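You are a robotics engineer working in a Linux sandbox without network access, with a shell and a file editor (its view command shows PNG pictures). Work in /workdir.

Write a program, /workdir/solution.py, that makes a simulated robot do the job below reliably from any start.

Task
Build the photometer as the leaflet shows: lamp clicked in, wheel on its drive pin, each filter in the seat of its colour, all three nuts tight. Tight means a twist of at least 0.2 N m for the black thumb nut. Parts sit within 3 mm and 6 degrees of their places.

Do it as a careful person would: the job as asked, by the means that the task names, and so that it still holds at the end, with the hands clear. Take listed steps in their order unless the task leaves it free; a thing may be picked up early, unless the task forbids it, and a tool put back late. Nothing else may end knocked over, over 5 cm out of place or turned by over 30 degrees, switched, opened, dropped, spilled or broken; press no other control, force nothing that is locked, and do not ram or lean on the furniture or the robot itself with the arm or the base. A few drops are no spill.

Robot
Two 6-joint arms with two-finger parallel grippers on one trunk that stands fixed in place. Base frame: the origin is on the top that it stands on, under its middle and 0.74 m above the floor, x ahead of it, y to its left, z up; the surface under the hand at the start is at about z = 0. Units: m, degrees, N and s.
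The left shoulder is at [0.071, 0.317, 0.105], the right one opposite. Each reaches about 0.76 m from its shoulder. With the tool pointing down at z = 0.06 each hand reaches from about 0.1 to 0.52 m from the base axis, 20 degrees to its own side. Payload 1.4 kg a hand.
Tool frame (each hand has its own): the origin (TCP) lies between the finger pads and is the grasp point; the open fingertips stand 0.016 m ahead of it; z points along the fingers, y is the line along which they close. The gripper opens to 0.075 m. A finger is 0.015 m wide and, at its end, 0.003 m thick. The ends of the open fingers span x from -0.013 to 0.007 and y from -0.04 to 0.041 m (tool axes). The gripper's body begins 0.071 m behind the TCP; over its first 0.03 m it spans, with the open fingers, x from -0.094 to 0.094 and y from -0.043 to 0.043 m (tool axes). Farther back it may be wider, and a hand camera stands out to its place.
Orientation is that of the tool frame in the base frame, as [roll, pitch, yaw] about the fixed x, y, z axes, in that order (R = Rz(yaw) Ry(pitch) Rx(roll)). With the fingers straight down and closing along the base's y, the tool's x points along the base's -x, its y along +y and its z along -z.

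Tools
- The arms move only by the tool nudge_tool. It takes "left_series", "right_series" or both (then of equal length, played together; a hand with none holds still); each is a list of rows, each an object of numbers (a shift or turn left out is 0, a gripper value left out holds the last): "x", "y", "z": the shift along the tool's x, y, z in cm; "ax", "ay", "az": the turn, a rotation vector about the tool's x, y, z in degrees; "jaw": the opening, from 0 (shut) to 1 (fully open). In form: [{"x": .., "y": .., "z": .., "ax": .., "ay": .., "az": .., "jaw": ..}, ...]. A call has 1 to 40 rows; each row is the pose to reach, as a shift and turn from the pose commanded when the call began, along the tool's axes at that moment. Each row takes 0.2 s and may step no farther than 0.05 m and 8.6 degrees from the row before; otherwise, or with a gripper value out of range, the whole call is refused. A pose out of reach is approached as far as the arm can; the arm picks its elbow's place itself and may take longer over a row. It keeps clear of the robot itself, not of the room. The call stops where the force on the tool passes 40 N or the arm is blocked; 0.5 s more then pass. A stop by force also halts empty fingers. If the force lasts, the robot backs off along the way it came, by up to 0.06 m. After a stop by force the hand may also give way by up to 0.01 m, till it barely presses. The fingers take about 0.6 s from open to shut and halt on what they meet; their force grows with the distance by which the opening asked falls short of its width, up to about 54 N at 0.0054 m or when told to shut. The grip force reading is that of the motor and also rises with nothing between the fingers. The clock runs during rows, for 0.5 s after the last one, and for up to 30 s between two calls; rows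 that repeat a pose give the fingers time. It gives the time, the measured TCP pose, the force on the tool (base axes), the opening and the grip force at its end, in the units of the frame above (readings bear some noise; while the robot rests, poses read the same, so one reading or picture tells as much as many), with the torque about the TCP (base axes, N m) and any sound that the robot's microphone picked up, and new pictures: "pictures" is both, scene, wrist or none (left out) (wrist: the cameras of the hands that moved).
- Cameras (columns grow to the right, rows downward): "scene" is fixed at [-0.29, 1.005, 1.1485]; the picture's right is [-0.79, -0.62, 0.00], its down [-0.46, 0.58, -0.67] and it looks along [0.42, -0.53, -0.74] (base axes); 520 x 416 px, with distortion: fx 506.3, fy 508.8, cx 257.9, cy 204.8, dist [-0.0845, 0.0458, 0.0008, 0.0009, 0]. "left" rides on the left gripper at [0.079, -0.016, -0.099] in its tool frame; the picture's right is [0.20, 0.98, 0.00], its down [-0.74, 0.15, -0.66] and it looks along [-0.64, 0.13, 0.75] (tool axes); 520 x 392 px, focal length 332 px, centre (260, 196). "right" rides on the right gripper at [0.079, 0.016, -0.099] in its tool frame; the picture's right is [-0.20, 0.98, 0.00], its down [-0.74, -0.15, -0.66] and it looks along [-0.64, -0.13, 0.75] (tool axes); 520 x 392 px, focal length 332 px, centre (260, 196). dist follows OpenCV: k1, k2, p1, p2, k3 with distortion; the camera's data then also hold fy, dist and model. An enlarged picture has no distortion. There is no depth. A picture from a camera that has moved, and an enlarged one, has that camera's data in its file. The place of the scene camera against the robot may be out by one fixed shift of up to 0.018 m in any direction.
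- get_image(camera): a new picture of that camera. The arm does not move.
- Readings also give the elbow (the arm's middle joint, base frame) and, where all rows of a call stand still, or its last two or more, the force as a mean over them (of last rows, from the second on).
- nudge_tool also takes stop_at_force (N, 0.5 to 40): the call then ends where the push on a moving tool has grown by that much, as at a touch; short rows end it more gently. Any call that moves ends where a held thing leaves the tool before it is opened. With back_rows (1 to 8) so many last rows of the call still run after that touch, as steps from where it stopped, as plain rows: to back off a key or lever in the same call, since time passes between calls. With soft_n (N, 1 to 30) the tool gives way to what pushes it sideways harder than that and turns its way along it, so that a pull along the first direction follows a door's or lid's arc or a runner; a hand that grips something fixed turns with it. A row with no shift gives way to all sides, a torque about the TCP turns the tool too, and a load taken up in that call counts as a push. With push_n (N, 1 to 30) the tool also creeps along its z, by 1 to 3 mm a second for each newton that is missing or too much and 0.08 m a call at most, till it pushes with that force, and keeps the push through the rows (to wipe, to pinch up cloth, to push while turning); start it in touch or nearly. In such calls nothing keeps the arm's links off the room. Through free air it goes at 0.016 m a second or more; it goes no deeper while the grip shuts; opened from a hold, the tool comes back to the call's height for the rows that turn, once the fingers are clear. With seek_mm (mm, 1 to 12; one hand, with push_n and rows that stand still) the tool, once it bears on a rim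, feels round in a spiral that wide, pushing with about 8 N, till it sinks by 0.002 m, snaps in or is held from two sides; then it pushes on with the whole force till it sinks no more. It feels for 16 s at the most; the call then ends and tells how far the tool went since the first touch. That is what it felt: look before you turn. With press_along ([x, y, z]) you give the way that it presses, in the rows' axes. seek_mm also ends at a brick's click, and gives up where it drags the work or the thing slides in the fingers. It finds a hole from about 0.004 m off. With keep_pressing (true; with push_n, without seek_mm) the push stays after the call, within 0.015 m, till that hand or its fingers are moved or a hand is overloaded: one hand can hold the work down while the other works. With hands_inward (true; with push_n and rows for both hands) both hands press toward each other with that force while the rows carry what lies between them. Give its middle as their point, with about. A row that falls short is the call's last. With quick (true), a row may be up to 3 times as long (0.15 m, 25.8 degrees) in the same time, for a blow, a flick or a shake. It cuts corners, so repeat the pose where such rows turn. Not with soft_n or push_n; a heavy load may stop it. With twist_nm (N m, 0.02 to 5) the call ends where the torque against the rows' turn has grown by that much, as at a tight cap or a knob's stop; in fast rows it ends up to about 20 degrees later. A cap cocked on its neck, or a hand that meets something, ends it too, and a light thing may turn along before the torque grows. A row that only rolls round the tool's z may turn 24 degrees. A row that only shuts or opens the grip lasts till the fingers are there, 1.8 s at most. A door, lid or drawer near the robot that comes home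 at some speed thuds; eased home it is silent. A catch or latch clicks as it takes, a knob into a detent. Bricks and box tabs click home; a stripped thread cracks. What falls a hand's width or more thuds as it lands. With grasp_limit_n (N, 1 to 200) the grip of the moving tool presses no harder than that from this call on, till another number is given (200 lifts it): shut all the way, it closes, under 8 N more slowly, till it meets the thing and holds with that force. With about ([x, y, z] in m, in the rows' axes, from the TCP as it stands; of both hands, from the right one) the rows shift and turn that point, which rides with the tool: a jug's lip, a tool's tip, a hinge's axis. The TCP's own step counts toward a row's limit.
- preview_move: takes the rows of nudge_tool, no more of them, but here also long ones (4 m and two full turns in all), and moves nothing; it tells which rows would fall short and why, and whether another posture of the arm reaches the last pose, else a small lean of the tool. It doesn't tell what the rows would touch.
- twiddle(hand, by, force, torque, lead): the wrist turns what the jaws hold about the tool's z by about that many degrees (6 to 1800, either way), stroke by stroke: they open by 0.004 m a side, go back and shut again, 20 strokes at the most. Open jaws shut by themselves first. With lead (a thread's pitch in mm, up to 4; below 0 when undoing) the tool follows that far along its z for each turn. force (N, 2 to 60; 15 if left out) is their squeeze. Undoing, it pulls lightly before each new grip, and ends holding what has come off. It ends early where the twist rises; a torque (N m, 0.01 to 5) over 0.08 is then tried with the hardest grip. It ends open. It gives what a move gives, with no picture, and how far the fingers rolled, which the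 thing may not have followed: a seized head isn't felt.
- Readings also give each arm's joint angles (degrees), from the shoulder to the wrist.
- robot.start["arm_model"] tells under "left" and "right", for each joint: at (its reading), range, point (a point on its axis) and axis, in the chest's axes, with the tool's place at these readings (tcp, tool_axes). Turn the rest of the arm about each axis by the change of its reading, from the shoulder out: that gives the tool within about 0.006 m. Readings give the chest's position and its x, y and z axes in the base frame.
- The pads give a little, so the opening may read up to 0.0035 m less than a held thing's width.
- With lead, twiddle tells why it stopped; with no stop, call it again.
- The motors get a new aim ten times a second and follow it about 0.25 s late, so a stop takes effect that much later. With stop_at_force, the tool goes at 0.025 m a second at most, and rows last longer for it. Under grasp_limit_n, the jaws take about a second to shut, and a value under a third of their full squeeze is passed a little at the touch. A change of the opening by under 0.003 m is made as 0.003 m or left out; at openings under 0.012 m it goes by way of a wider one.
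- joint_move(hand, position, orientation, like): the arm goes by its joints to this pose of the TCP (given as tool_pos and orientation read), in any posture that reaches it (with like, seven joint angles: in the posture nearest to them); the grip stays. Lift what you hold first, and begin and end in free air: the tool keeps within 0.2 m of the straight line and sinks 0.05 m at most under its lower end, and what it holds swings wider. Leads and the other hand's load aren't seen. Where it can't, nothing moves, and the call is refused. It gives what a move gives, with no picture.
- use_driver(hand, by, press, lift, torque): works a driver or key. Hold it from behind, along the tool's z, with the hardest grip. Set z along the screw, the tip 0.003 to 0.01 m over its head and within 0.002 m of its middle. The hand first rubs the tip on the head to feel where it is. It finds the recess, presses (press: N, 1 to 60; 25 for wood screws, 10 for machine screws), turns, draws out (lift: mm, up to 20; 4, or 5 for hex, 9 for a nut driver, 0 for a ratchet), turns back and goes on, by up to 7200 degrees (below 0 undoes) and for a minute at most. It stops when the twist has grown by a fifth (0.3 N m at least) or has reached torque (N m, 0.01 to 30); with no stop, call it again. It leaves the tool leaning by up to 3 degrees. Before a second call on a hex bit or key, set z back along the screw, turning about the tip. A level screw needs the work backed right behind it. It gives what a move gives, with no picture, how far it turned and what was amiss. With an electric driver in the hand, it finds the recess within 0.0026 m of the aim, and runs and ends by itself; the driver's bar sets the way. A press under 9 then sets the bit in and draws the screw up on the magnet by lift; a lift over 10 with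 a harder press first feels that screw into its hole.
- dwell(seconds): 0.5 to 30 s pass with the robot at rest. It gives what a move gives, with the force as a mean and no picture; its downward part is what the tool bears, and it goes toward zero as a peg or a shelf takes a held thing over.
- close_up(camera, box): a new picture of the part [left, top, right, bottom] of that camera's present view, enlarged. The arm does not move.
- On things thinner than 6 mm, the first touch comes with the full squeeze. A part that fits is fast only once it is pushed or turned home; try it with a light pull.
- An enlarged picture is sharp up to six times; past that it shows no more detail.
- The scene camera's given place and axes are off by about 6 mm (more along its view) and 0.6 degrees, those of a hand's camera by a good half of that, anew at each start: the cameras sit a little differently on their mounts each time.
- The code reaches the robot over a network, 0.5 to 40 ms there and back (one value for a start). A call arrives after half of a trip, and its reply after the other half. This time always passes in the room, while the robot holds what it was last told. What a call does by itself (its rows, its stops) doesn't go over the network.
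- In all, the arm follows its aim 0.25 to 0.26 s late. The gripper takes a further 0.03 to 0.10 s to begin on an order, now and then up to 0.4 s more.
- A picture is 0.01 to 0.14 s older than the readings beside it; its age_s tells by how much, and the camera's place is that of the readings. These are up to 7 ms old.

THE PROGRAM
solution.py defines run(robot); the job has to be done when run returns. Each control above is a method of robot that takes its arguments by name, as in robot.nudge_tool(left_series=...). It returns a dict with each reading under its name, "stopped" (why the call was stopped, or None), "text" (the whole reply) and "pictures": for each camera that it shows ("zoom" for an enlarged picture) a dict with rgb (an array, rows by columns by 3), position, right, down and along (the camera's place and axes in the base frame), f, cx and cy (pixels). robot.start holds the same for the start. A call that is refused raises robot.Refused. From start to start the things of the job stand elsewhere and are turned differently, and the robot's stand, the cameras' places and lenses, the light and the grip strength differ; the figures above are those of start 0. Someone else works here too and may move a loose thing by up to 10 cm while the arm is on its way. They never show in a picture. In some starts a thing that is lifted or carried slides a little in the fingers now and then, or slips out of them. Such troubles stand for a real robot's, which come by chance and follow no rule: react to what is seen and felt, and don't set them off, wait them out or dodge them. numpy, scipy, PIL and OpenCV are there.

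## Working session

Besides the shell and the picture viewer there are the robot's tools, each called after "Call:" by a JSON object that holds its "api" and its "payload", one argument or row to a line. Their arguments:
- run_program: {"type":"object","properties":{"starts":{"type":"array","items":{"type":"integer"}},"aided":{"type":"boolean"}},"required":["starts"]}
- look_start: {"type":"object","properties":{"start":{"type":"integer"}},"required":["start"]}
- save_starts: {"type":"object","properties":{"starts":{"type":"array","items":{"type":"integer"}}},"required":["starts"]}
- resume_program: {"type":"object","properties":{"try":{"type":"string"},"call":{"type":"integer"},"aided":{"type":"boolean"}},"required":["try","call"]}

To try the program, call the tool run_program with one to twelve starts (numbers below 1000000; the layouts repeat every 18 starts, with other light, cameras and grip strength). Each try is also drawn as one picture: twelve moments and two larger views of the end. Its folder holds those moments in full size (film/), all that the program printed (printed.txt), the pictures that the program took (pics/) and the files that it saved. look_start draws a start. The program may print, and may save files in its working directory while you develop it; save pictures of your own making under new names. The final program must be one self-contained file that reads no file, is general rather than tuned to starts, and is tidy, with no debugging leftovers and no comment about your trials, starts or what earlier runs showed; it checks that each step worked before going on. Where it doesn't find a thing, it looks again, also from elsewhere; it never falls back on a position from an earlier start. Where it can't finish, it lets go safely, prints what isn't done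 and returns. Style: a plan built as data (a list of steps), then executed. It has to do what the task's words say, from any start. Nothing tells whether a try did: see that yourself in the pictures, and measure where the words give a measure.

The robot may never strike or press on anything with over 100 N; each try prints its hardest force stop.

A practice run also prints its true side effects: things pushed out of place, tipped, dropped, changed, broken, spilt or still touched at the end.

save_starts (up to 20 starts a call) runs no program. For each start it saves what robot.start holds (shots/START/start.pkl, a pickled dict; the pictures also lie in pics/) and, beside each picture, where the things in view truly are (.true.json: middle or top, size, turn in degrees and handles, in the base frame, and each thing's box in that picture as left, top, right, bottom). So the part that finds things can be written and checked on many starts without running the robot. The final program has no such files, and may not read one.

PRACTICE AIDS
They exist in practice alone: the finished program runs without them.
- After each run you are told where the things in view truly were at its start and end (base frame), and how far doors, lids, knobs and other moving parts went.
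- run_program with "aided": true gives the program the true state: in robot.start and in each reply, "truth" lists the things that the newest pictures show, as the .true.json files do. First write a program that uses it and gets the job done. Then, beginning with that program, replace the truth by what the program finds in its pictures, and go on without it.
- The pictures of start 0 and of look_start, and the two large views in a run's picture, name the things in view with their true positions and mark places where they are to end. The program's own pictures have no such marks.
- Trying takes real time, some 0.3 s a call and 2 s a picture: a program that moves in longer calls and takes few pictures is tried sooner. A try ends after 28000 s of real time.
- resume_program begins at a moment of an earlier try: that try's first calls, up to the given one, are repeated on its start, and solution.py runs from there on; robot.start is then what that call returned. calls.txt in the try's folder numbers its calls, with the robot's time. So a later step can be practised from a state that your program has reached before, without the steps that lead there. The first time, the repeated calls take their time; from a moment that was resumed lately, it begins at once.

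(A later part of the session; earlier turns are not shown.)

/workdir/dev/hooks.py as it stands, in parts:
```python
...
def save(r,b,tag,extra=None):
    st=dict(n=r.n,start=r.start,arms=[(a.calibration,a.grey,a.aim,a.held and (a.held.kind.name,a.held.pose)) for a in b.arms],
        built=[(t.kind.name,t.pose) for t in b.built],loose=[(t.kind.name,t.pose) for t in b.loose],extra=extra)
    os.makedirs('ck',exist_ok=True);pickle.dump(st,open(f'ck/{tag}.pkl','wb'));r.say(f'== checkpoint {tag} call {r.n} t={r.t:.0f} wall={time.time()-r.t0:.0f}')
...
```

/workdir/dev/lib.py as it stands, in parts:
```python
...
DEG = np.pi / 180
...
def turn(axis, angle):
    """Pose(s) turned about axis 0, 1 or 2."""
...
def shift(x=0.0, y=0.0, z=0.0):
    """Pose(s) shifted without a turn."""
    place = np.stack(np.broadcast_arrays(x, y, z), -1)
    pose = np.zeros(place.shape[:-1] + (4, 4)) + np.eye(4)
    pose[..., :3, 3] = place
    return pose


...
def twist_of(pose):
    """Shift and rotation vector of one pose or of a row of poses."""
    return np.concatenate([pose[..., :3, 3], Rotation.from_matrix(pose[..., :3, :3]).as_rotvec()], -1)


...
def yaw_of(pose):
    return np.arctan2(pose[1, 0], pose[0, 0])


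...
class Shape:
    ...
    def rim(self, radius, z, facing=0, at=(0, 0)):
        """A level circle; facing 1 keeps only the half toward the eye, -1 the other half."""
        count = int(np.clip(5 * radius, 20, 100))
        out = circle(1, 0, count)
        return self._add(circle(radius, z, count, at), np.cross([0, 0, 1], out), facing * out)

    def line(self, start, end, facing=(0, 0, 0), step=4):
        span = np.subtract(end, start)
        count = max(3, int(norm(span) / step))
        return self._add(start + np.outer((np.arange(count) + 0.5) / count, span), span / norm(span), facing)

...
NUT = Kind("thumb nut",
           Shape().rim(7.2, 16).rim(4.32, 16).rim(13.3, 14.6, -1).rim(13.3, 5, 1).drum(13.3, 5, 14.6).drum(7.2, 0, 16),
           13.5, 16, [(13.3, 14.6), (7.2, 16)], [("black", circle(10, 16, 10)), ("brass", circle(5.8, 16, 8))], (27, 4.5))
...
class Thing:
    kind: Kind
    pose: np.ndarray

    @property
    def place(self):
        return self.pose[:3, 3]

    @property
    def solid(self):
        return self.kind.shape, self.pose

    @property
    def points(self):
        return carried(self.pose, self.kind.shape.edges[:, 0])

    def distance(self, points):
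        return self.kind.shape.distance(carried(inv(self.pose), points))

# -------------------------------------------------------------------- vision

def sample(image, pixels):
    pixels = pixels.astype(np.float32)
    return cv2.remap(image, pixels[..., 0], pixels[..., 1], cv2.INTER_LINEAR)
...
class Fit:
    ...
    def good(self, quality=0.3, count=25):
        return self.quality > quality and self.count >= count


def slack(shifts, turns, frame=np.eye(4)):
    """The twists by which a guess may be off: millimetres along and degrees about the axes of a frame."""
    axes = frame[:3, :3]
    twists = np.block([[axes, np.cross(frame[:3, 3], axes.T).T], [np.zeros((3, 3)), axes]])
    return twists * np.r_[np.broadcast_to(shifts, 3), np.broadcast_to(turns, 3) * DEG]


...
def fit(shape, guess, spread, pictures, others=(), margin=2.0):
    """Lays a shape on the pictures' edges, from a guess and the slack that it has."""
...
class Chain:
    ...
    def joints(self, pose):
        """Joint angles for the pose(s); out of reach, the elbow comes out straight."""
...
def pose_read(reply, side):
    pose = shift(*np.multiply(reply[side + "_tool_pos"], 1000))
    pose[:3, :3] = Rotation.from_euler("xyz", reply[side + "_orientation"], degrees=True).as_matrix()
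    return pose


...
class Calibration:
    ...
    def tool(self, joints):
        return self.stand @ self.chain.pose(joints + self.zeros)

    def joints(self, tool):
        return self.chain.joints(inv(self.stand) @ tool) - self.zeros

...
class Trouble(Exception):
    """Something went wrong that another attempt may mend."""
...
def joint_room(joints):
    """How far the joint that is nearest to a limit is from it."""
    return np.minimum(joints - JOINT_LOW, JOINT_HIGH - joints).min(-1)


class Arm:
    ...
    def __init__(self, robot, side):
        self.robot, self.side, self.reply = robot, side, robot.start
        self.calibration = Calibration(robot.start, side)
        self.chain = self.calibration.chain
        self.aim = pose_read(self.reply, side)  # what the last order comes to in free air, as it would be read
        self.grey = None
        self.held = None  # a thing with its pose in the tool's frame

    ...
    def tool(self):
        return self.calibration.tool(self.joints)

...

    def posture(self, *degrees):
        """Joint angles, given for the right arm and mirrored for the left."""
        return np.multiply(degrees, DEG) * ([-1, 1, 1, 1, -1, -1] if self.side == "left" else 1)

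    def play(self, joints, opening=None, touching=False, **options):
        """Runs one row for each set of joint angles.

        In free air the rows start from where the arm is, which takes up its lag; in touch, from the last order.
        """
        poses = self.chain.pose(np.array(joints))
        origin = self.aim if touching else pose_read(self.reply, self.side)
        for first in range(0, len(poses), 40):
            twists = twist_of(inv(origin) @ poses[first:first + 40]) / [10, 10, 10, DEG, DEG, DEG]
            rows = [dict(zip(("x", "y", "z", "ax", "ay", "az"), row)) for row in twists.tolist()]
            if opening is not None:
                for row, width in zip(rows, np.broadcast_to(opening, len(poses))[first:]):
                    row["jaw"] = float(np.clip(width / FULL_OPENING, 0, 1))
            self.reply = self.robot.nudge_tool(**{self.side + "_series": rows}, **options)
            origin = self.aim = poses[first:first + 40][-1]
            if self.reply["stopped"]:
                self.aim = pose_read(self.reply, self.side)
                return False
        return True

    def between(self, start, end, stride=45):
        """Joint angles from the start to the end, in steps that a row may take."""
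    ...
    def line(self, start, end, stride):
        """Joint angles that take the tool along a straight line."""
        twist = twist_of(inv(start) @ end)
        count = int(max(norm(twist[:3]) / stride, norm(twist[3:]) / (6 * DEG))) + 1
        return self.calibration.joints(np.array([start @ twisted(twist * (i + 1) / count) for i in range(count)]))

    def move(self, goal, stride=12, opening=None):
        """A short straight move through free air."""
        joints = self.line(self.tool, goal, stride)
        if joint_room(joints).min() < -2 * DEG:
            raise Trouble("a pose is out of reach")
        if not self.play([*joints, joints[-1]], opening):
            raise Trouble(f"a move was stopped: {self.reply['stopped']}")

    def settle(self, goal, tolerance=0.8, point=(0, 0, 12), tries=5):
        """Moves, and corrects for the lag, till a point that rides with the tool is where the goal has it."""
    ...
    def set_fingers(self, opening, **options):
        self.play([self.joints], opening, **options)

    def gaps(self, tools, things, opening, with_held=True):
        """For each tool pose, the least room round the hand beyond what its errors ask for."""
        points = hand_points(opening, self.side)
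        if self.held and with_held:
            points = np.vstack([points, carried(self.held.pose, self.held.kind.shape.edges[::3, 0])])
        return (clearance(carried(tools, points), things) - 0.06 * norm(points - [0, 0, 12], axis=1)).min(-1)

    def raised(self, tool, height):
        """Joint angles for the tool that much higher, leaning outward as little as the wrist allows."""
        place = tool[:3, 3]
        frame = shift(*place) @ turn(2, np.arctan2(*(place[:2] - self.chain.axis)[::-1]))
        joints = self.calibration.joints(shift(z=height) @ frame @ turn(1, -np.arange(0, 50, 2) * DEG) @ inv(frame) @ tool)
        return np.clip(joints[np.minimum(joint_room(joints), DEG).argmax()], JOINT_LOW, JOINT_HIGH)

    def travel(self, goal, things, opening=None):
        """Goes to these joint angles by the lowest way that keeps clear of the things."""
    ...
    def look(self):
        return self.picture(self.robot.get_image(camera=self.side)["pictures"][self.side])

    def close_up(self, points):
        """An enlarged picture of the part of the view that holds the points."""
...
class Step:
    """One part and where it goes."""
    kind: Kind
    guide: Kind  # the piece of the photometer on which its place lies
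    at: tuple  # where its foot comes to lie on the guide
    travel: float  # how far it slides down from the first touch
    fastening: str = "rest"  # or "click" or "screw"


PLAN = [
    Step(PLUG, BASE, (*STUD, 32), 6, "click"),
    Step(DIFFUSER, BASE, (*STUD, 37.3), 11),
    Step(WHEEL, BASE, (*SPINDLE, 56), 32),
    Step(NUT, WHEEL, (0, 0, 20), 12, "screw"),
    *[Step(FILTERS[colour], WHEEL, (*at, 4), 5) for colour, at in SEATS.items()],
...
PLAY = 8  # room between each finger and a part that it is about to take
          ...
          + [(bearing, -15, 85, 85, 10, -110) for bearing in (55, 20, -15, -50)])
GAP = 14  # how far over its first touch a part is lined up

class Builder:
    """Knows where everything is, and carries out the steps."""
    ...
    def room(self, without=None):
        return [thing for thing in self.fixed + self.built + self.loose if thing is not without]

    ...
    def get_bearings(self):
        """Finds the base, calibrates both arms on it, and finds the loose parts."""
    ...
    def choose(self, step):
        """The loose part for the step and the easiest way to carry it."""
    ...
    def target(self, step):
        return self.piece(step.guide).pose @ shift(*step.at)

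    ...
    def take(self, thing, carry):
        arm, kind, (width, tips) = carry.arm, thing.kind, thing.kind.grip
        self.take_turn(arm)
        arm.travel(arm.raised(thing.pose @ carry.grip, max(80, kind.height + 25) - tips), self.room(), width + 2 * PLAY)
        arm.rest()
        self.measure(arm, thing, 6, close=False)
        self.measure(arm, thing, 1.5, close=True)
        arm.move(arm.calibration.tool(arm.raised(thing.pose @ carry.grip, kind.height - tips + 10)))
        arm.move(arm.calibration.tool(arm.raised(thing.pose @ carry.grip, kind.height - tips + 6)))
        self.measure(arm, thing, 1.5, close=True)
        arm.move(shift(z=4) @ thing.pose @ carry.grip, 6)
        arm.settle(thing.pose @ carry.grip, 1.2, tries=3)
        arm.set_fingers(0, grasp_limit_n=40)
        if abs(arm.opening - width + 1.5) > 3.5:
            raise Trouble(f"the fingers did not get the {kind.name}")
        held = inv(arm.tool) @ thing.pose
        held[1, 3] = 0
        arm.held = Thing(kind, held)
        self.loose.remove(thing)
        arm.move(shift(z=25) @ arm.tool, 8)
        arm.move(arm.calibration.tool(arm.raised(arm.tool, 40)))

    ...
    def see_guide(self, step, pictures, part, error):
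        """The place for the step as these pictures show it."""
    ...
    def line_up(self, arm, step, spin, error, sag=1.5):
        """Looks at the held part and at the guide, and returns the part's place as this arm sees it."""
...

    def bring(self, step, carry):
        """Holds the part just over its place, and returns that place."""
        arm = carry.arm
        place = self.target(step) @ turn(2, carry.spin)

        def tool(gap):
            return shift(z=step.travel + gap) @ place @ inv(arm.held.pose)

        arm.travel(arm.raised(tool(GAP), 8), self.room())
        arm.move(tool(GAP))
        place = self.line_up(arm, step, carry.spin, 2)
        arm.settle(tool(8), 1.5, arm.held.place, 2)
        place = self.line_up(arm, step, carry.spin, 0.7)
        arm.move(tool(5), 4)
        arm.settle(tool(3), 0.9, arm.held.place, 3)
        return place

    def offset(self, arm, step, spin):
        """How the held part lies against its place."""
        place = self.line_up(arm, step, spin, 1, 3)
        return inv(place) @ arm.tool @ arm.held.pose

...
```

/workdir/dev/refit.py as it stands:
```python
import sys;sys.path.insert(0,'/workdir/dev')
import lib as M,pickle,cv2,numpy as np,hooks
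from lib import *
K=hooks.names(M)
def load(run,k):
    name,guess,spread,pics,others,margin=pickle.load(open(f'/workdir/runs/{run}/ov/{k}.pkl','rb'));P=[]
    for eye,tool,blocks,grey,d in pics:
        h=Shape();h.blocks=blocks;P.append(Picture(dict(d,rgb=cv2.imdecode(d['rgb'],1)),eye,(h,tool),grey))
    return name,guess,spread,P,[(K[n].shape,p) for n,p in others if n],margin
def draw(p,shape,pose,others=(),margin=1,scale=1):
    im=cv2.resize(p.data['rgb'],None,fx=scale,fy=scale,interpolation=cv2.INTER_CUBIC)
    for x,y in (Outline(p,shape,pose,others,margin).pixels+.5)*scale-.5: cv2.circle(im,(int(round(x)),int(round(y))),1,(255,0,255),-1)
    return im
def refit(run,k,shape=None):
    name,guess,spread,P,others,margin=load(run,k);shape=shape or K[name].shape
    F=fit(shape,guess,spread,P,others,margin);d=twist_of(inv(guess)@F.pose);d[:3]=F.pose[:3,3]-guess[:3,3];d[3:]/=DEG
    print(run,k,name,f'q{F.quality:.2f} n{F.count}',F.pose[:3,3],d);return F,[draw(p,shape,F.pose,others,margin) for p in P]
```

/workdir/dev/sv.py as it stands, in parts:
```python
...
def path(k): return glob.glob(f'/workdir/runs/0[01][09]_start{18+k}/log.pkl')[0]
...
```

```bash
cd /workdir/runs; cut -c1-260 $(ls -d 0*|tail -1)/log.txt | grep -v "^  fit"
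```

```text
#233 326s r run<<module> 1 p[335.4  36.7 112.5] F[-4.1 -5.7 -2.9] T[0.02, 0.02, 0.01] o34.7 
#234 328s r run<<module> 9 p[336.6  38.7 110.5] F[-1.6 -1.8 -2.4] T[0.06, -0.03, -0.03] o35.0 {'quick': True}
#235 329s r run<<module> 1 p[333.9  36.1 110.6] F[5.1 6.2 3.8] T[-0.16, 0.17, -0.02] o25.8 {'grasp_limit_n': 20}
#236 334s r run<<module> 21 p[333.5  33.9 110.1] F[5.  5.5 3.1] T[-0.07, -0.01, 0.04] o25.8 {'twist_nm': 0.25}
0 seen [-0.5 -0.5  7.9  0.2 -0.1  0.6] -77.992292468967
#239 336s r run<<module> 1 p[333.9  34.6 109.9] F[-0.2  1.3 -0.8] T[-0.08, 0.01, 0.04] o35.0 
#240 338s r run<<module> 12 p[336.9  39.2 109.8] F[4.9 5.4 2.5] T[0.06, -0.04, -0.05] o35.0 {'quick': True}
#241 340s r run<<module> 1 p[334.2  36.2 110.2] F[-7.3 -8.3 -0.4] T[0.19, -0.23, 0.0] o25.2 {'grasp_limit_n': 20}
#242 344s r run<<module> 21 p[334.   33.4 109.8] F[1.6 0.7 0.5] T[-0.1, 0.0, 0.08] o25.2 {'twist_nm': 0.25}
1 seen [-0.5 -0.6  7.4 -0.2 -0.1  0.5] -77.9922573053718
#245 346s r run<<module> 1 p[333.6  34.4 109.9] F[ 0.5  0.1 -0.8] T[-0.07, 0.02, 0.0] o35.0 
#246 349s r run<<module> 12 p[336.2  39.  108.7] F[ 2.   1.1 -0.8] T[0.05, -0.01, -0.03] o35.0 {'quick': True}
#247 350s r run<<module> 1 p[334.1  36.3 108.5] F[-2.8 -3.8 -0.6] T[0.01, -0.06, -0.06] o25.8 {'grasp_limit_n': 20}
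#248 355s r run<<module> 21 p[334.   33.8 108.1] F[4.3 5.7 2. ] T[-0.03, 0.04, 0.1] o25.8 {'twist_nm': 0.25}
2 seen [-0.4 -0.7  6.7 -0.4  0.   0.8] -77.99856592709065
#251 357s r run<<module> 1 p[334.8  36.5 110.3] F[-3.9 -5.3 -1.2] T[0.0, 0.04, 0.07] o35.0 
#252 360s r run<<module> 12 p[336.3  39.2 107.6] F[4.8 6.3 1. ] T[0.0, -0.11, -0.03] o35.0 {'quick': True}
#253 361s r run<<module> 1 p[333.6  36.7 107.4] F[1.4 1.9 0. ] T[0.0, -0.01, -0.03] o25.5 {'grasp_limit_n': 20}
#254 366s r run<<module> 21 p[333.6  34.2 107.1] F[6.2 5.  0.9] T[0.16, -0.04, 0.06] o25.5 {'twist_nm': 0.25}
3 seen [-0.5 -0.6  6.2 -0.5  0.1  0.4] -77.84039286927822
#257 367s r run<<module> 1 p[333.9  35.4 108. ] F[5.1 6.6 2.5] T[-0.04, 0.0, 0.05] o35.4 
#258 370s r run<<module> 12 p[337.1  38.7 107.6] F[-1.8 -1.9 -2.5] T[0.04, -0.07, -0.05] o35.4 {'quick': True}
#259 371s r run<<module> 1 p[334.3  36.  107.4] F[-4.7 -6.2 -2.1] T[0.08, -0.1, -0.01] o25.8 {'grasp_limit_n': 20}
#260 376s r run<<module> 21 p[333.2  34.2 107.1] F[5.  4.7 0.4] T[0.07, -0.03, 0.11] o25.5 {'twist_nm': 0.25}
4 seen [-0.6 -0.6  5.8 -0.2 -0.   0.5] -78.00176098399328
#263 377s r run<<module> 1 p[334.2  35.2 108. ] F[3.5 4.7 1.8] T[0.0, 0.03, 0.04] o35.7 
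#264 380s r run<<module> 12 p[336.2  39.9 107.3] F[ 0.6  1.4 -0.7] T[0.02, -0.08, -0.03] o35.7 {'quick': True}
#265 382s r run<<module> 1 p[333.4  37.2 107.1] F[2.6 4.8 0.7] T[-0.04, 0.0, -0.02] o25.8 {'grasp_limit_n': 20}
#266 386s r run<<module> 21 p[334.4  33.7 106.4] F[ 3.3  1.5 -0.4] T[0.08, -0.06, 0.12] o25.8 {'twist_nm': 0.25}
5 seen [-0.3 -0.6  5.  -0.2 -0.2  0.5] -77.8827811218644
#269 388s r run<<module> 1 p[333.7  34.8 106.2] F[4.7 5.5 2. ] T[-0.05, 0.01, 0.07] o35.0 
#270 391s r run<<module> 12 p[336.5  39.9 107.2] F[3.7 5.7 1.8] T[0.02, -0.03, -0.05] o35.0 {'quick': True}
#271 392s r run<<module> 1 p[333.3  37.1 106.8] F[5.7 7.2 3.3] T[-0.24, 0.21, -0.06] o25.2 {'grasp_limit_n': 20}
#272 397s r run<<module> 21 p[334.3  34.1 105.9] F[4.6 3.8 2.7] T[-0.09, 0.09, 0.07] o24.8 {'twist_nm': 0.25}
6 seen [-0.5 -0.5  4.6  0.1 -0.   0.3] -77.82011640284095
#275 398s r run<<module> 1 p[333.8  34.7 106.2] F[5.  5.7 1.8] T[-0.08, 0.0, 0.05] o35.0 
#276 401s r run<<module> 12 p[336.3  38.7 106.9] F[1.4 1.9 0.1] T[0.03, -0.08, -0.02] o35.0 {'quick': True}
#277 402s r run<<module> 1 p[333.9  36.5 106.2] F[-4.7 -6.6 -1.6] T[0.02, -0.06, 0.0] o25.8 {'grasp_limit_n': 20}
#278 407s r run<<module> 21 p[333.1  34.7 105.5] F[-3.4 -5.4 -0.6] T[0.21, -0.12, 0.08] o25.8 {'twist_nm': 0.25}
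7 seen [-0.6 -0.5  4.2  0.   0.1  0.6] -78.04363031654528
#281 408s r run<<module> 1 p[334.4  36.3 106. ] F[-1.2 -1.3 -1.7] T[-0.03, 0.0, 0.05] o35.0 
#282 411s r run<<module> 12 p[336.5  39.2 105.7] F[4.2 5.3 0.6] T[0.03, -0.07, -0.04] o35.0 {'quick': True}
#283 412s r run<<module> 1 p[333.9  36.5 105.4] F[-4.4 -4.9 -1.3] T[-0.02, 0.01, -0.07] o25.5 {'grasp_limit_n': 20}
#284 417s r run<<module> 21 p[334.2  34.1 105. ] F[-5.4 -6.8 -3.1] T[0.17, -0.05, 0.07] o25.5 {'twist_nm': 0.25}
8 seen [-0.5 -0.5  3.5 -0.1 -0.   0.7] -78.05751676687227
#287 418s r run<<module> 1 p[333.9  35.1 105.3] F[5.  5.6 1.4] T[-0.09, 0.03, 0.05] o35.4 
#288 421s r run<<module> 12 p[336.3  39.3 105.8] F[2.6 4.2 0.9] T[0.0, -0.05, 0.0] o35.4 {'quick': True}
#289 422s r run<<module> 1 p[333.5  36.9 104.5] F[-6.4 -7.8 -3.5] T[0.17, -0.15, -0.05] o25.8 {'grasp_limit_n': 20}
#290 427s r run<<module> 21 p[334.   33.9 103.9] F[4.5 5.2 2.2] T[-0.02, 0.02, 0.02] o25.5 {'twist_nm': 0.25}
9 seen [-0.5 -0.5  3.  -0.2 -0.2  0.5] -77.82327220060213
#293 428s r run<<module> 1 p[334.   34.7 104. ] F[-0.6 -1.6 -2.6] T[-0.06, 0.0, 0.04] o35.7 
#294 431s r run<<module> 12 p[335.7  40.  105.1] F[-0.2 -0.3 -1.2] T[0.01, -0.04, -0.07] o35.7 {'quick': True}
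#295 432s r run<<module> 1 p[333.3  37.3 104.5] F[-5.  -5.5 -2.2] T[0.0, -0.02, 0.01] o25.8 {'grasp_limit_n': 20}
#296 437s r run<<module> 21 p[333.3  34.4 104.2] F[6.3 6.7 2.4] T[-0.12, 0.14, 0.09] o25.8 {'twist_nm': 0.25}
10 seen [-0.5 -0.5  2.4  0.  -0.1  0.5] -77.90309100337426
#299 439s r run<<module> 1 p[334.   34.8 104.7] F[2.5 2.3 0.7] T[-0.05, 0.02, 0.05] o35.0 
#300 442s r run<<module> 12 p[336.1  39.9 104.4] F[4.5 6.1 1.9] T[0.05, -0.04, -0.08] o35.0 {'quick': True}
#301 443s r run<<module> 1 p[333.7  36.9 104.1] F[-4.9 -6.  -2.1] T[0.08, -0.16, -0.03] o25.2 {'grasp_limit_n': 20}
#302 448s r run<<module> 21 p[333.7  34.4 103.4] F[ 0.4 -1.  -0.8] T[0.29, -0.18, 0.11] o25.2 {'twist_nm': 0.25}
11 seen [-0.5 -0.6  1.8 -0.3 -0.   0.4] -77.69355520354374
#305 449s r run<<module> 1 p[333.   35.4 103.4] F[ 0.7 -0.7 -0.4] T[-0.08, 0.02, 0.03] o35.0 
#306 452s r run<<module> 12 p[335.8  39.6 104.1] F[-1.1 -0.7 -1.4] T[0.0, -0.09, -0.04] o35.0 {'quick': True}
#307 453s r run<<module> 1 p[333.3  37.4 103.3] F[-3.3 -6.2 -0.9] T[0.0, -0.01, -0.04] o25.8 {'grasp_limit_n': 20}
== checkpoint nut12 call 307 t=453 wall=223
#308 458s r run<<module> 21 p[334.1  34.  102.8] F[-1.4 -2.3  0.2] T[0.13, -0.03, 0.07] o25.8 {'twist_nm': 0.25}
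12 seen [-0.5 -0.5  1.3 -0.2 -0.   0.6] -77.8340660394577
#311 459s r run<<module> 1 p[333.7  35.  103. ] F[-0.3 -1.1 -1.7] T[-0.07, 0.0, 0.06] o35.0 
#312 462s r run<<module> 12 p[335.9  39.1 103. ] F[4.6 4.4 1.8] T[0.02, -0.09, -0.01] o35.0 {'quick': True}
#313 463s r run<<module> 1 p[333.6  36.6 103.1] F[0.5 0.5 0.2] T[-0.01, 0.02, -0.06] o25.8 {'grasp_limit_n': 20}
== checkpoint nut13 call 313 t=463 wall=246
#314 466s r run<<module> 21 p[335.3  35.3 102.5] F[0.3 0.1 0.3] T[-0.01, -0.08, -0.16] o25.8 {'twist_nm': 0.25} stopped in row 10 (right hand): the torque grew by the amount asked; the commanded pose is now the measured one
13 seen [-1.2  0.1  1.1  0.1  0.  -0.1] 12.417288113035745
== checkpoint tight call 316 t=466 wall=256
```

```bash
cat > /workdir/solution.py <<'E'
import sys; sys.path.insert(0,'/workdir/dev')
import lib as M,hooks,pickle,time
from lib import *
def off(T): d=twist_of(T);d[3:]/=DEG;return d
def run(robot):
    r=hooks.Dev(robot,M);b,(side,z,place)=hooks.load(r,M,'017_start22/ck/nut13.pkl')
    step=PLAN[3];arm=b.arms[1]
    grip=inv(arm.held.pose);out=[]
    def rows(z,a,c,st=7.9): return list(arm.calibration.joints(shift(z=z)@place@turn(2,np.linspace(a,c,int(abs(a-c)/st)+2)[1:]*DEG)@grip))
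    def go(a,c,**k):
        arm.play(rows(z,a,c),touching=True,**k)
        r.say('>>',c,round(yaw_of(inv(place)@arm.tool@inv(grip))/DEG,1),arm.reply['right_ft_torque'][2],arm.reply['right_grasp_force'],[l for l in arm.reply['text'].split('\n') if 'heard' in l or 'stopped' in l])
    go(80,40)
    for a in range(40,-30,-4): go(a,a-4)
    arm.play(rows(z,-32,-32),0,touching=True,grasp_limit_n=200)
    for a in range(-32,-80,-4): go(a,a-4)
    for a in range(-80,0,4): go(a,a+4)
E
```

```text
(no output)
```

Call:
{"api": "resume_program", "payload": {
  "try": "017_start22",
  "call": 313
}}

```text
start 22: the program ran to its end; ended at 503 s after 52 calls; force stops 0; side effects: ph nut is still touched; picture: runs/018_start22/film.png
truly, at the start (base frame, m): filter wheel middle [0.46, 0.253, 0.01], turned -46.0 degrees; red colour filter middle [0.296, 0.24, 0.012], turned -90.0 degrees; orange colour filter middle [0.244, 0.29, 0.012], turned -90.0 degrees; yellow colour filter middle [0.296, 0.34, 0.012], turned -90.0 degrees; green colour filter middle [0.244, 0.19, 0.012], turned -90.0 degrees; teal colour filter middle [0.244, 0.34, 0.012], turned -90.0 degrees; blue colour filter middle [0.296, 0.19, 0.012], turned -90.0 degrees; purple colour filter middle [0.244, 0.24, 0.012], turned -90.0 degrees; white colour filter middle [0.296, 0.29, 0.012], turned -90.0 degrees; spacer tube middle [0.326, -0.353, 0.028], turned -86.0 degrees; blue vial bridge middle [0.591, -0.277, 0.012], turned -49.0 degrees; brown standard vial middle [0.473, -0.198, 0.027], turned 120.0 degrees; black sensor hood middle [0.216, 0.435, 0.031], turned -23.0 degrees; black thumb nut middle [0.267, -0.257, 0.012], turned -86.0 degrees; black thumb nut middle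 [0.271, -0.307, 0.012], turned -86.0 degrees; black thumb nut middle [0.274, -0.357, 0.012], turned -86.0 degrees
truly, at the end (base frame, m): white lamp diffuser middle [0.335, -0.018, 0.044], turned -76.0 degrees; filter wheel middle [0.335, 0.031, 0.066], turned -91.0 degrees; red colour filter middle [0.296, 0.24, 0.012], turned -90.0 degrees; orange colour filter middle [0.244, 0.29, 0.012], turned -90.0 degrees; yellow colour filter middle [0.296, 0.34, 0.012], turned -90.0 degrees; green colour filter middle [0.244, 0.19, 0.012], turned -90.0 degrees; teal colour filter middle [0.244, 0.34, 0.012], turned -90.0 degrees; blue colour filter middle [0.296, 0.19, 0.012], turned -90.0 degrees; purple colour filter middle [0.244, 0.24, 0.012], turned -90.0 degrees; white colour filter middle [0.296, 0.29, 0.012], turned -90.0 degrees; spacer tube middle [0.323, -0.303, 0.028], turned -86.0 degrees; spacer tube middle [0.326, -0.353, 0.028], turned -86.0 degrees; blue vial bridge middle [0.591, -0.277, 0.012], turned -49.0 degrees; black sensor hood middle [0.216, 0.435, 0.031], turned -23.0 degrees; black thumb nut middle [0.267, -0.257, 0.012], turned -86.0 degrees; black thumb nut middle [0.335, 0.03, 0.084], turned -43.0 degrees
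```

```bash
cd /workdir/runs; cut -c1-260 $(ls -d 0*|tail -1)/log.txt | grep "^>>"
```

```text
>> 40 41.7 0.07 19.5 []
>> 36 37.3 0.09 19.6 []
>> 32 33.6 0.15 19.2 []
>> 28 29.8 0.2 18.8 []
>> 24 25.9 0.2 19.0 []
>> 20 22.2 0.24 19.2 []
>> 16 18.6 0.28 19.7 []
>> 12 14.9 0.39 19.4 []
>> 8 10.8 0.37 20.0 []
>> 4 7.0 0.3 21.3 []
>> 0 2.6 0.28 21.2 []
>> -4 -1.7 0.24 20.6 []
>> -8 -5.9 0.18 20.0 []
>> -12 -10.4 0.16 16.7 []
>> -16 -13.4 0.37 16.6 []
>> -20 -16.9 0.41 16.8 []
>> -24 -21.0 0.34 16.4 []
>> -28 -25.0 0.36 17.4 []
>> -32 -29.3 0.32 17.8 []
>> -36 -30.4 0.84 47.6 []
>> -40 -35.3 0.21 47.2 []
>> -44 -41.3 0.35 41.8 []
>> -48 -45.5 0.39 40.7 []
>> -52 -48.5 0.61 48.6 []
>> -56 -51.5 0.7 48.9 []
>> -60 -60.1 -0.02 38.9 ['stopped in row 1 (right hand): the held thing left the tool; the commanded pose is now the measured one']
>> -64 -63.1 0.08 38.6 []
>> -68 -67.1 0.04 39.0 []
>> -72 -71.0 0.07 38.9 []
>> -76 -75.2 0.07 38.9 []
>> -80 -78.9 0.06 38.3 []
>> -76 -77.6 -0.05 37.9 []
>> -72 -73.7 -0.05 38.4 []
>> -68 -69.6 -0.02 38.5 []
>> -64 -65.5 -0.02 38.7 []
>> -60 -61.4 -0.06 38.8 []
>> -56 -57.2 -0.04 39.0 []
>> -52 -53.5 -0.06 38.7 []
>> -48 -49.2 -0.03 38.6 []
>> -44 -45.4 -0.06 38.3 []
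>> -40 -41.2 -0.06 38.8 []
>> -36 -37.2 -0.04 38.6 []
>> -32 -32.8 -0.09 38.5 []
>> -28 -29.0 -0.02 38.3 []
>> -24 -25.2 -0.04 38.7 []
>> -20 -20.9 -0.07 39.2 []
>> -16 -17.0 -0.07 38.1 []
>> -12 -13.0 -0.05 38.3 []
>> -8 -8.9 -0.05 38.8 []
>> -4 -4.9 -0.07 38.6 []
>> 0 -0.7 -0.06 39.0 []
```

```bash
cd /workdir
python - <<'E'
p='dev/src/60_builder.py'; s=open(p).read()
a=s.index("    def offset(")
s=s[:a]+'''    def height(self, arm, step, place):
        """How far above its place the held part is seen to be."""
        part = arm.tool @ arm.held.pose
        seen = self.line_up(arm, step, yaw_of(inv(self.target(step)) @ part), 1, 3)
        return (inv(seen) @ arm.tool @ arm.held.pose)[2, 3]

    def lower(self, arm, step, place):
        """Slides the held part down as far as it goes under a light push."""
        goal = shift(z=step.stop) @ place @ inv(arm.held.pose)
        for _ in range(3):
            rows = arm.line(arm.tool, shift(z=-1.5) @ goal, 4)
            free = arm.play([*rows, rows[-1]], stop_at_force=16)
            if not free or arm.push > 8 or arm.tool[2, 3] < goal[2, 3] + 0.7:
                break

    def insert(self, arm, step, place):
        """Lowers the part, and lines it up afresh as long as it stays on a rim. Returns its place."""
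        for _ in range(4):
            self.lower(arm, step, place)
            if self.height(arm, step, place) < step.stop + 2.2:
                return place
            place = self.hover(arm, step, place)
        raise Trouble(f"the {step.kind.name} does not go in")

    def click(self, arm, step, place):
        """Presses the part on, harder and harder, till it is heard to snap."""
        seat = place @ inv(arm.held.pose)
        for depth in range(0, 20, 2):
            if not arm.snapped and arm.push < 32:
                arm.play([arm.calibration.joints(shift(z=-depth) @ seat)], touching=True)
        arm.play(arm.line(arm.aimed, shift(z=-1) @ seat, 3), touching=True)
        if not arm.snapped:
            raise Trouble(f"the {step.kind.name} did not click")

    def screw(self, arm, step, place):
        """Runs the nut down stroke by stroke and tightens it."""
        grip, height = inv(arm.held.pose), step.stop
        angles = np.arange(-90, 91, 5) * DEG
        tools = np.array([shift(z=z) @ place @ turn(2, angles) @ grip for z in (0, height)])
        fine = ((joint_room(arm.calibration.joints(tools)) > DEG)
                & (arm.gaps(tools, self.room(), step.kind.grip[0] + PLAY, with_held=False) > 0)).all(0)
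        low, high = angles[(angles < 0) & ~fine].max(initial=-95 * DEG), angles[(angles > 0) & ~fine].min(initial=95 * DEG)
        low, high = min(low + 5 * DEG, -20 * DEG), max(high - 5 * DEG, 20 * DEG)

        def heading():
            return yaw_of(inv(place) @ arm.tool @ arm.held.pose)

        def arc(start, end, stride):
            angles = np.linspace(start, end, int(abs(end - start) / (stride * DEG)) + 2)[1:]
            return list(arm.calibration.joints(shift(z=height) @ place @ turn(2, angles) @ grip))

        def regrip(end, squeeze):
            here, back = arc(heading(), heading(), 8), arc(heading(), end, 16)
            wide = [step.kind.grip[0] + PLAY] * (len(back) + 3)
            arm.play(here * 2 + back + back[-1:] * 2, wide + [0], touching=True, quick=True, grasp_limit_n=squeeze)
            arm.check_grip()

        def tight():
            regrip(min(high, low + 60 * DEG), 200)
            for row in arc(heading(), max(low, heading() - 40 * DEG), 3):
                arm.play([row], touching=True)
                if arm.twist > TIGHT:
                    return True
            return False

        arm.play(arc(heading(), high, 7.9), touching=True)
        for stroke in range(int(2 * step.stop / PITCH * 2 * np.pi / (high - low))):
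            free = arm.play(arc(high, low, 7.9), touching=True, twist_nm=0.25)
            height = max(0, height - PITCH * (high - heading()) / (2 * np.pi))
            if not free or stroke % 4 == 3:
                height = self.height(arm, step, place)
            if not free and height < 2.5 and tight():
                return
            regrip(high, SQUEEZE)
        raise Trouble(f"the {step.kind.name} does not get tight")

    def let_go(self, arm, step):
        arm.play([arm.joints], touching=True)
        arm.held = None
        arm.set_fingers(step.kind.grip[0] + PLAY)
        arm.move(shift(z=max(step.kind.height, step.travel) - step.kind.grip[1] + 8) @ arm.tool, 5)

    def check(self, arm, step, spin):
        """Looks whether the part stands in its place, and notes it as built."""
        part = Thing(step.kind, self.target(step) @ turn(2, spin))
        arm.set_fingers(max(40, arm.opening))
        wide, close = arm.look(), arm.close_up(part.points)
        place = self.see_guide(step, [wide, close], part, 2.5) @ turn(2, spin)
        laid = fit(part.kind.shape, place, slack((0.7, 0.7, 2), (1.5, 1.5, 2)), [close], [thing.solid for thing in self.built], 1)
        miss = twist_of(inv(place) @ laid.pose)
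        if not laid.good(0.35) or norm(miss[:3]) > 2.5 or norm(miss[3:5]) > 4 * DEG:
            raise Trouble(f"the {part.kind.name} is not in its place")
        if part.kind.period:
            part.pose = part.pose @ shift(*miss[:2]) @ turn(2, miss[5])
        self.built.append(part)

    def carry_out(self, step):
        thing, carry = self.choose(step)
        arm = carry.arm
        self.take(thing, carry)
        arm.snapped = False
        place = self.insert(arm, step, self.bring(step, carry))
        if step.fastening:
            getattr(self, step.fastening)(arm, step, place)
        self.let_go(arm, step)
        self.check(arm, step, carry.spin)
'''
old=s[s.index("    def bring("):s.index("    def height(")]
s=s.replace(old,'''    def hover(self, arm, step, place):
        """Lines the held part up just over its place, and returns that place."""
        spin = yaw_of(inv(self.target(step)) @ place)

        def tool(gap):
            return shift(z=step.travel + gap) @ place @ inv(arm.held.pose)

        arm.move(tool(GAP), 6)
        place = self.line_up(arm, step, spin, 2, 2.5)
        arm.settle(tool(8), 1.5, arm.held.place, 2)
        place = self.line_up(arm, step, spin, 0.7, 2.5)
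        arm.move(tool(5), 4)
        arm.settle(tool(3), 0.9, arm.held.place, 3)
        return place

    def bring(self, step, carry):
        place = self.target(step) @ turn(2, carry.spin)
        carry.arm.travel(carry.arm.raised(shift(z=step.travel + GAP) @ place @ inv(carry.arm.held.pose), 8), self.room())
        return self.hover(carry.arm, step, place)

''')
s=s.replace('''        arm.set_fingers(0, grasp_limit_n=40)
        if abs(arm.opening - width + 1.5) > 3.5:
            raise Trouble(f"the fingers did not get the {kind.name}")
''','''        arm.set_fingers(0, grasp_limit_n=SQUEEZE)
''').replace('''        self.loose.remove(thing)
''','''        arm.check_grip()
        self.loose.remove(thing)
''').replace('''GAP = 14 ''','''SQUEEZE = 40  # newtons
PITCH = 1.25
TIGHT = 0.42  # newton metres as they are read, the wrist's own friction included
GAP = 14 ''')
open(p,'w').write(s)
p='dev/src/50_plan.py'; s=open(p).read()
s=s.replace('''    fastening: str = "rest"  # or "click" or "screw"
''','''    stop: float = 0  # how far above its place it comes to rest before it is fastened
    fastening: str = ""  # "click" or "screw"
''').replace('6, "click"','6, 4, "click"').replace('12, "screw"','12, 8.5, "screw"')
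open(p,'w').write(s)
p='dev/src/45_moves.py'; s=open(p).read()
s=s.replace('''    def posture(self''','''    @property
    def aimed(self):
        return self.calibration.tool(self.chain.joints(self.aim))

    @property
    def push(self):
        return self.reply[self.side + "_wrist_force"][2]

    @property
    def twist(self):
        return self.reply[self.side + "_ft_torque"][2]

    def check_grip(self):
        kind = self.held.kind
        if abs(self.opening - kind.grip[0] + 1.5) > 3.5:
            self.held = None
            raise Trouble(f"the fingers do not hold the {kind.name}")

    def posture(self''')
s=s.replace('''            origin = self.aim = poses[first:first + 40][-1]
            if self.reply["stopped"]:
                self.aim = pose_read(self.reply, self.side)
''','''            origin = self.aim = poses[first:first + 40][-1]
            self.snapped |= "snap" in self.reply["text"]
            if self.reply["stopped"]:
                self.aim = pose_read(self.reply, self.side)
                if self.held and "left the tool" in self.reply["stopped"]:
                    raise Trouble(f"the {self.held.kind.name} slipped out")
''').replace('''        self.grey = None
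''','''        self.grey, self.snapped = None, False
''')
open(p,'w').write(s)
p='dev/src/20_things.py'; s=open(p).read()
s=s.replace("rim(7.2, 16).rim(4.32, 16).rim(13.3, 14.6, -1).rim(13.3, 5, 1)","rim(7.25, 16).rim(4.35, 16).rim(13.4, 14.6, -1).rim(13.4, 5, 1)")
open(p,'w').write(s)
E
sh dev/build.sh
cat > /workdir/solution.py <<'E'
import sys; sys.path.insert(0,'/workdir/dev')
import lib as M,hooks,pickle,time,traceback
from lib import *
def run(robot):
    r=hooks.Dev(robot,M);b=Builder(r)
    b.get_bearings();r.say([(t.kind.name,t.place.round()) for t in b.loose])
    for i,step in enumerate(PLAN):
        hooks.save(r,b,i);r.say('STEP',i,step.kind.name)
        try: b.carry_out(step)
        except Trouble as t:
            r.say(traceback.format_exc());print('step',i,t);return
E
```

```text
(no output)
```

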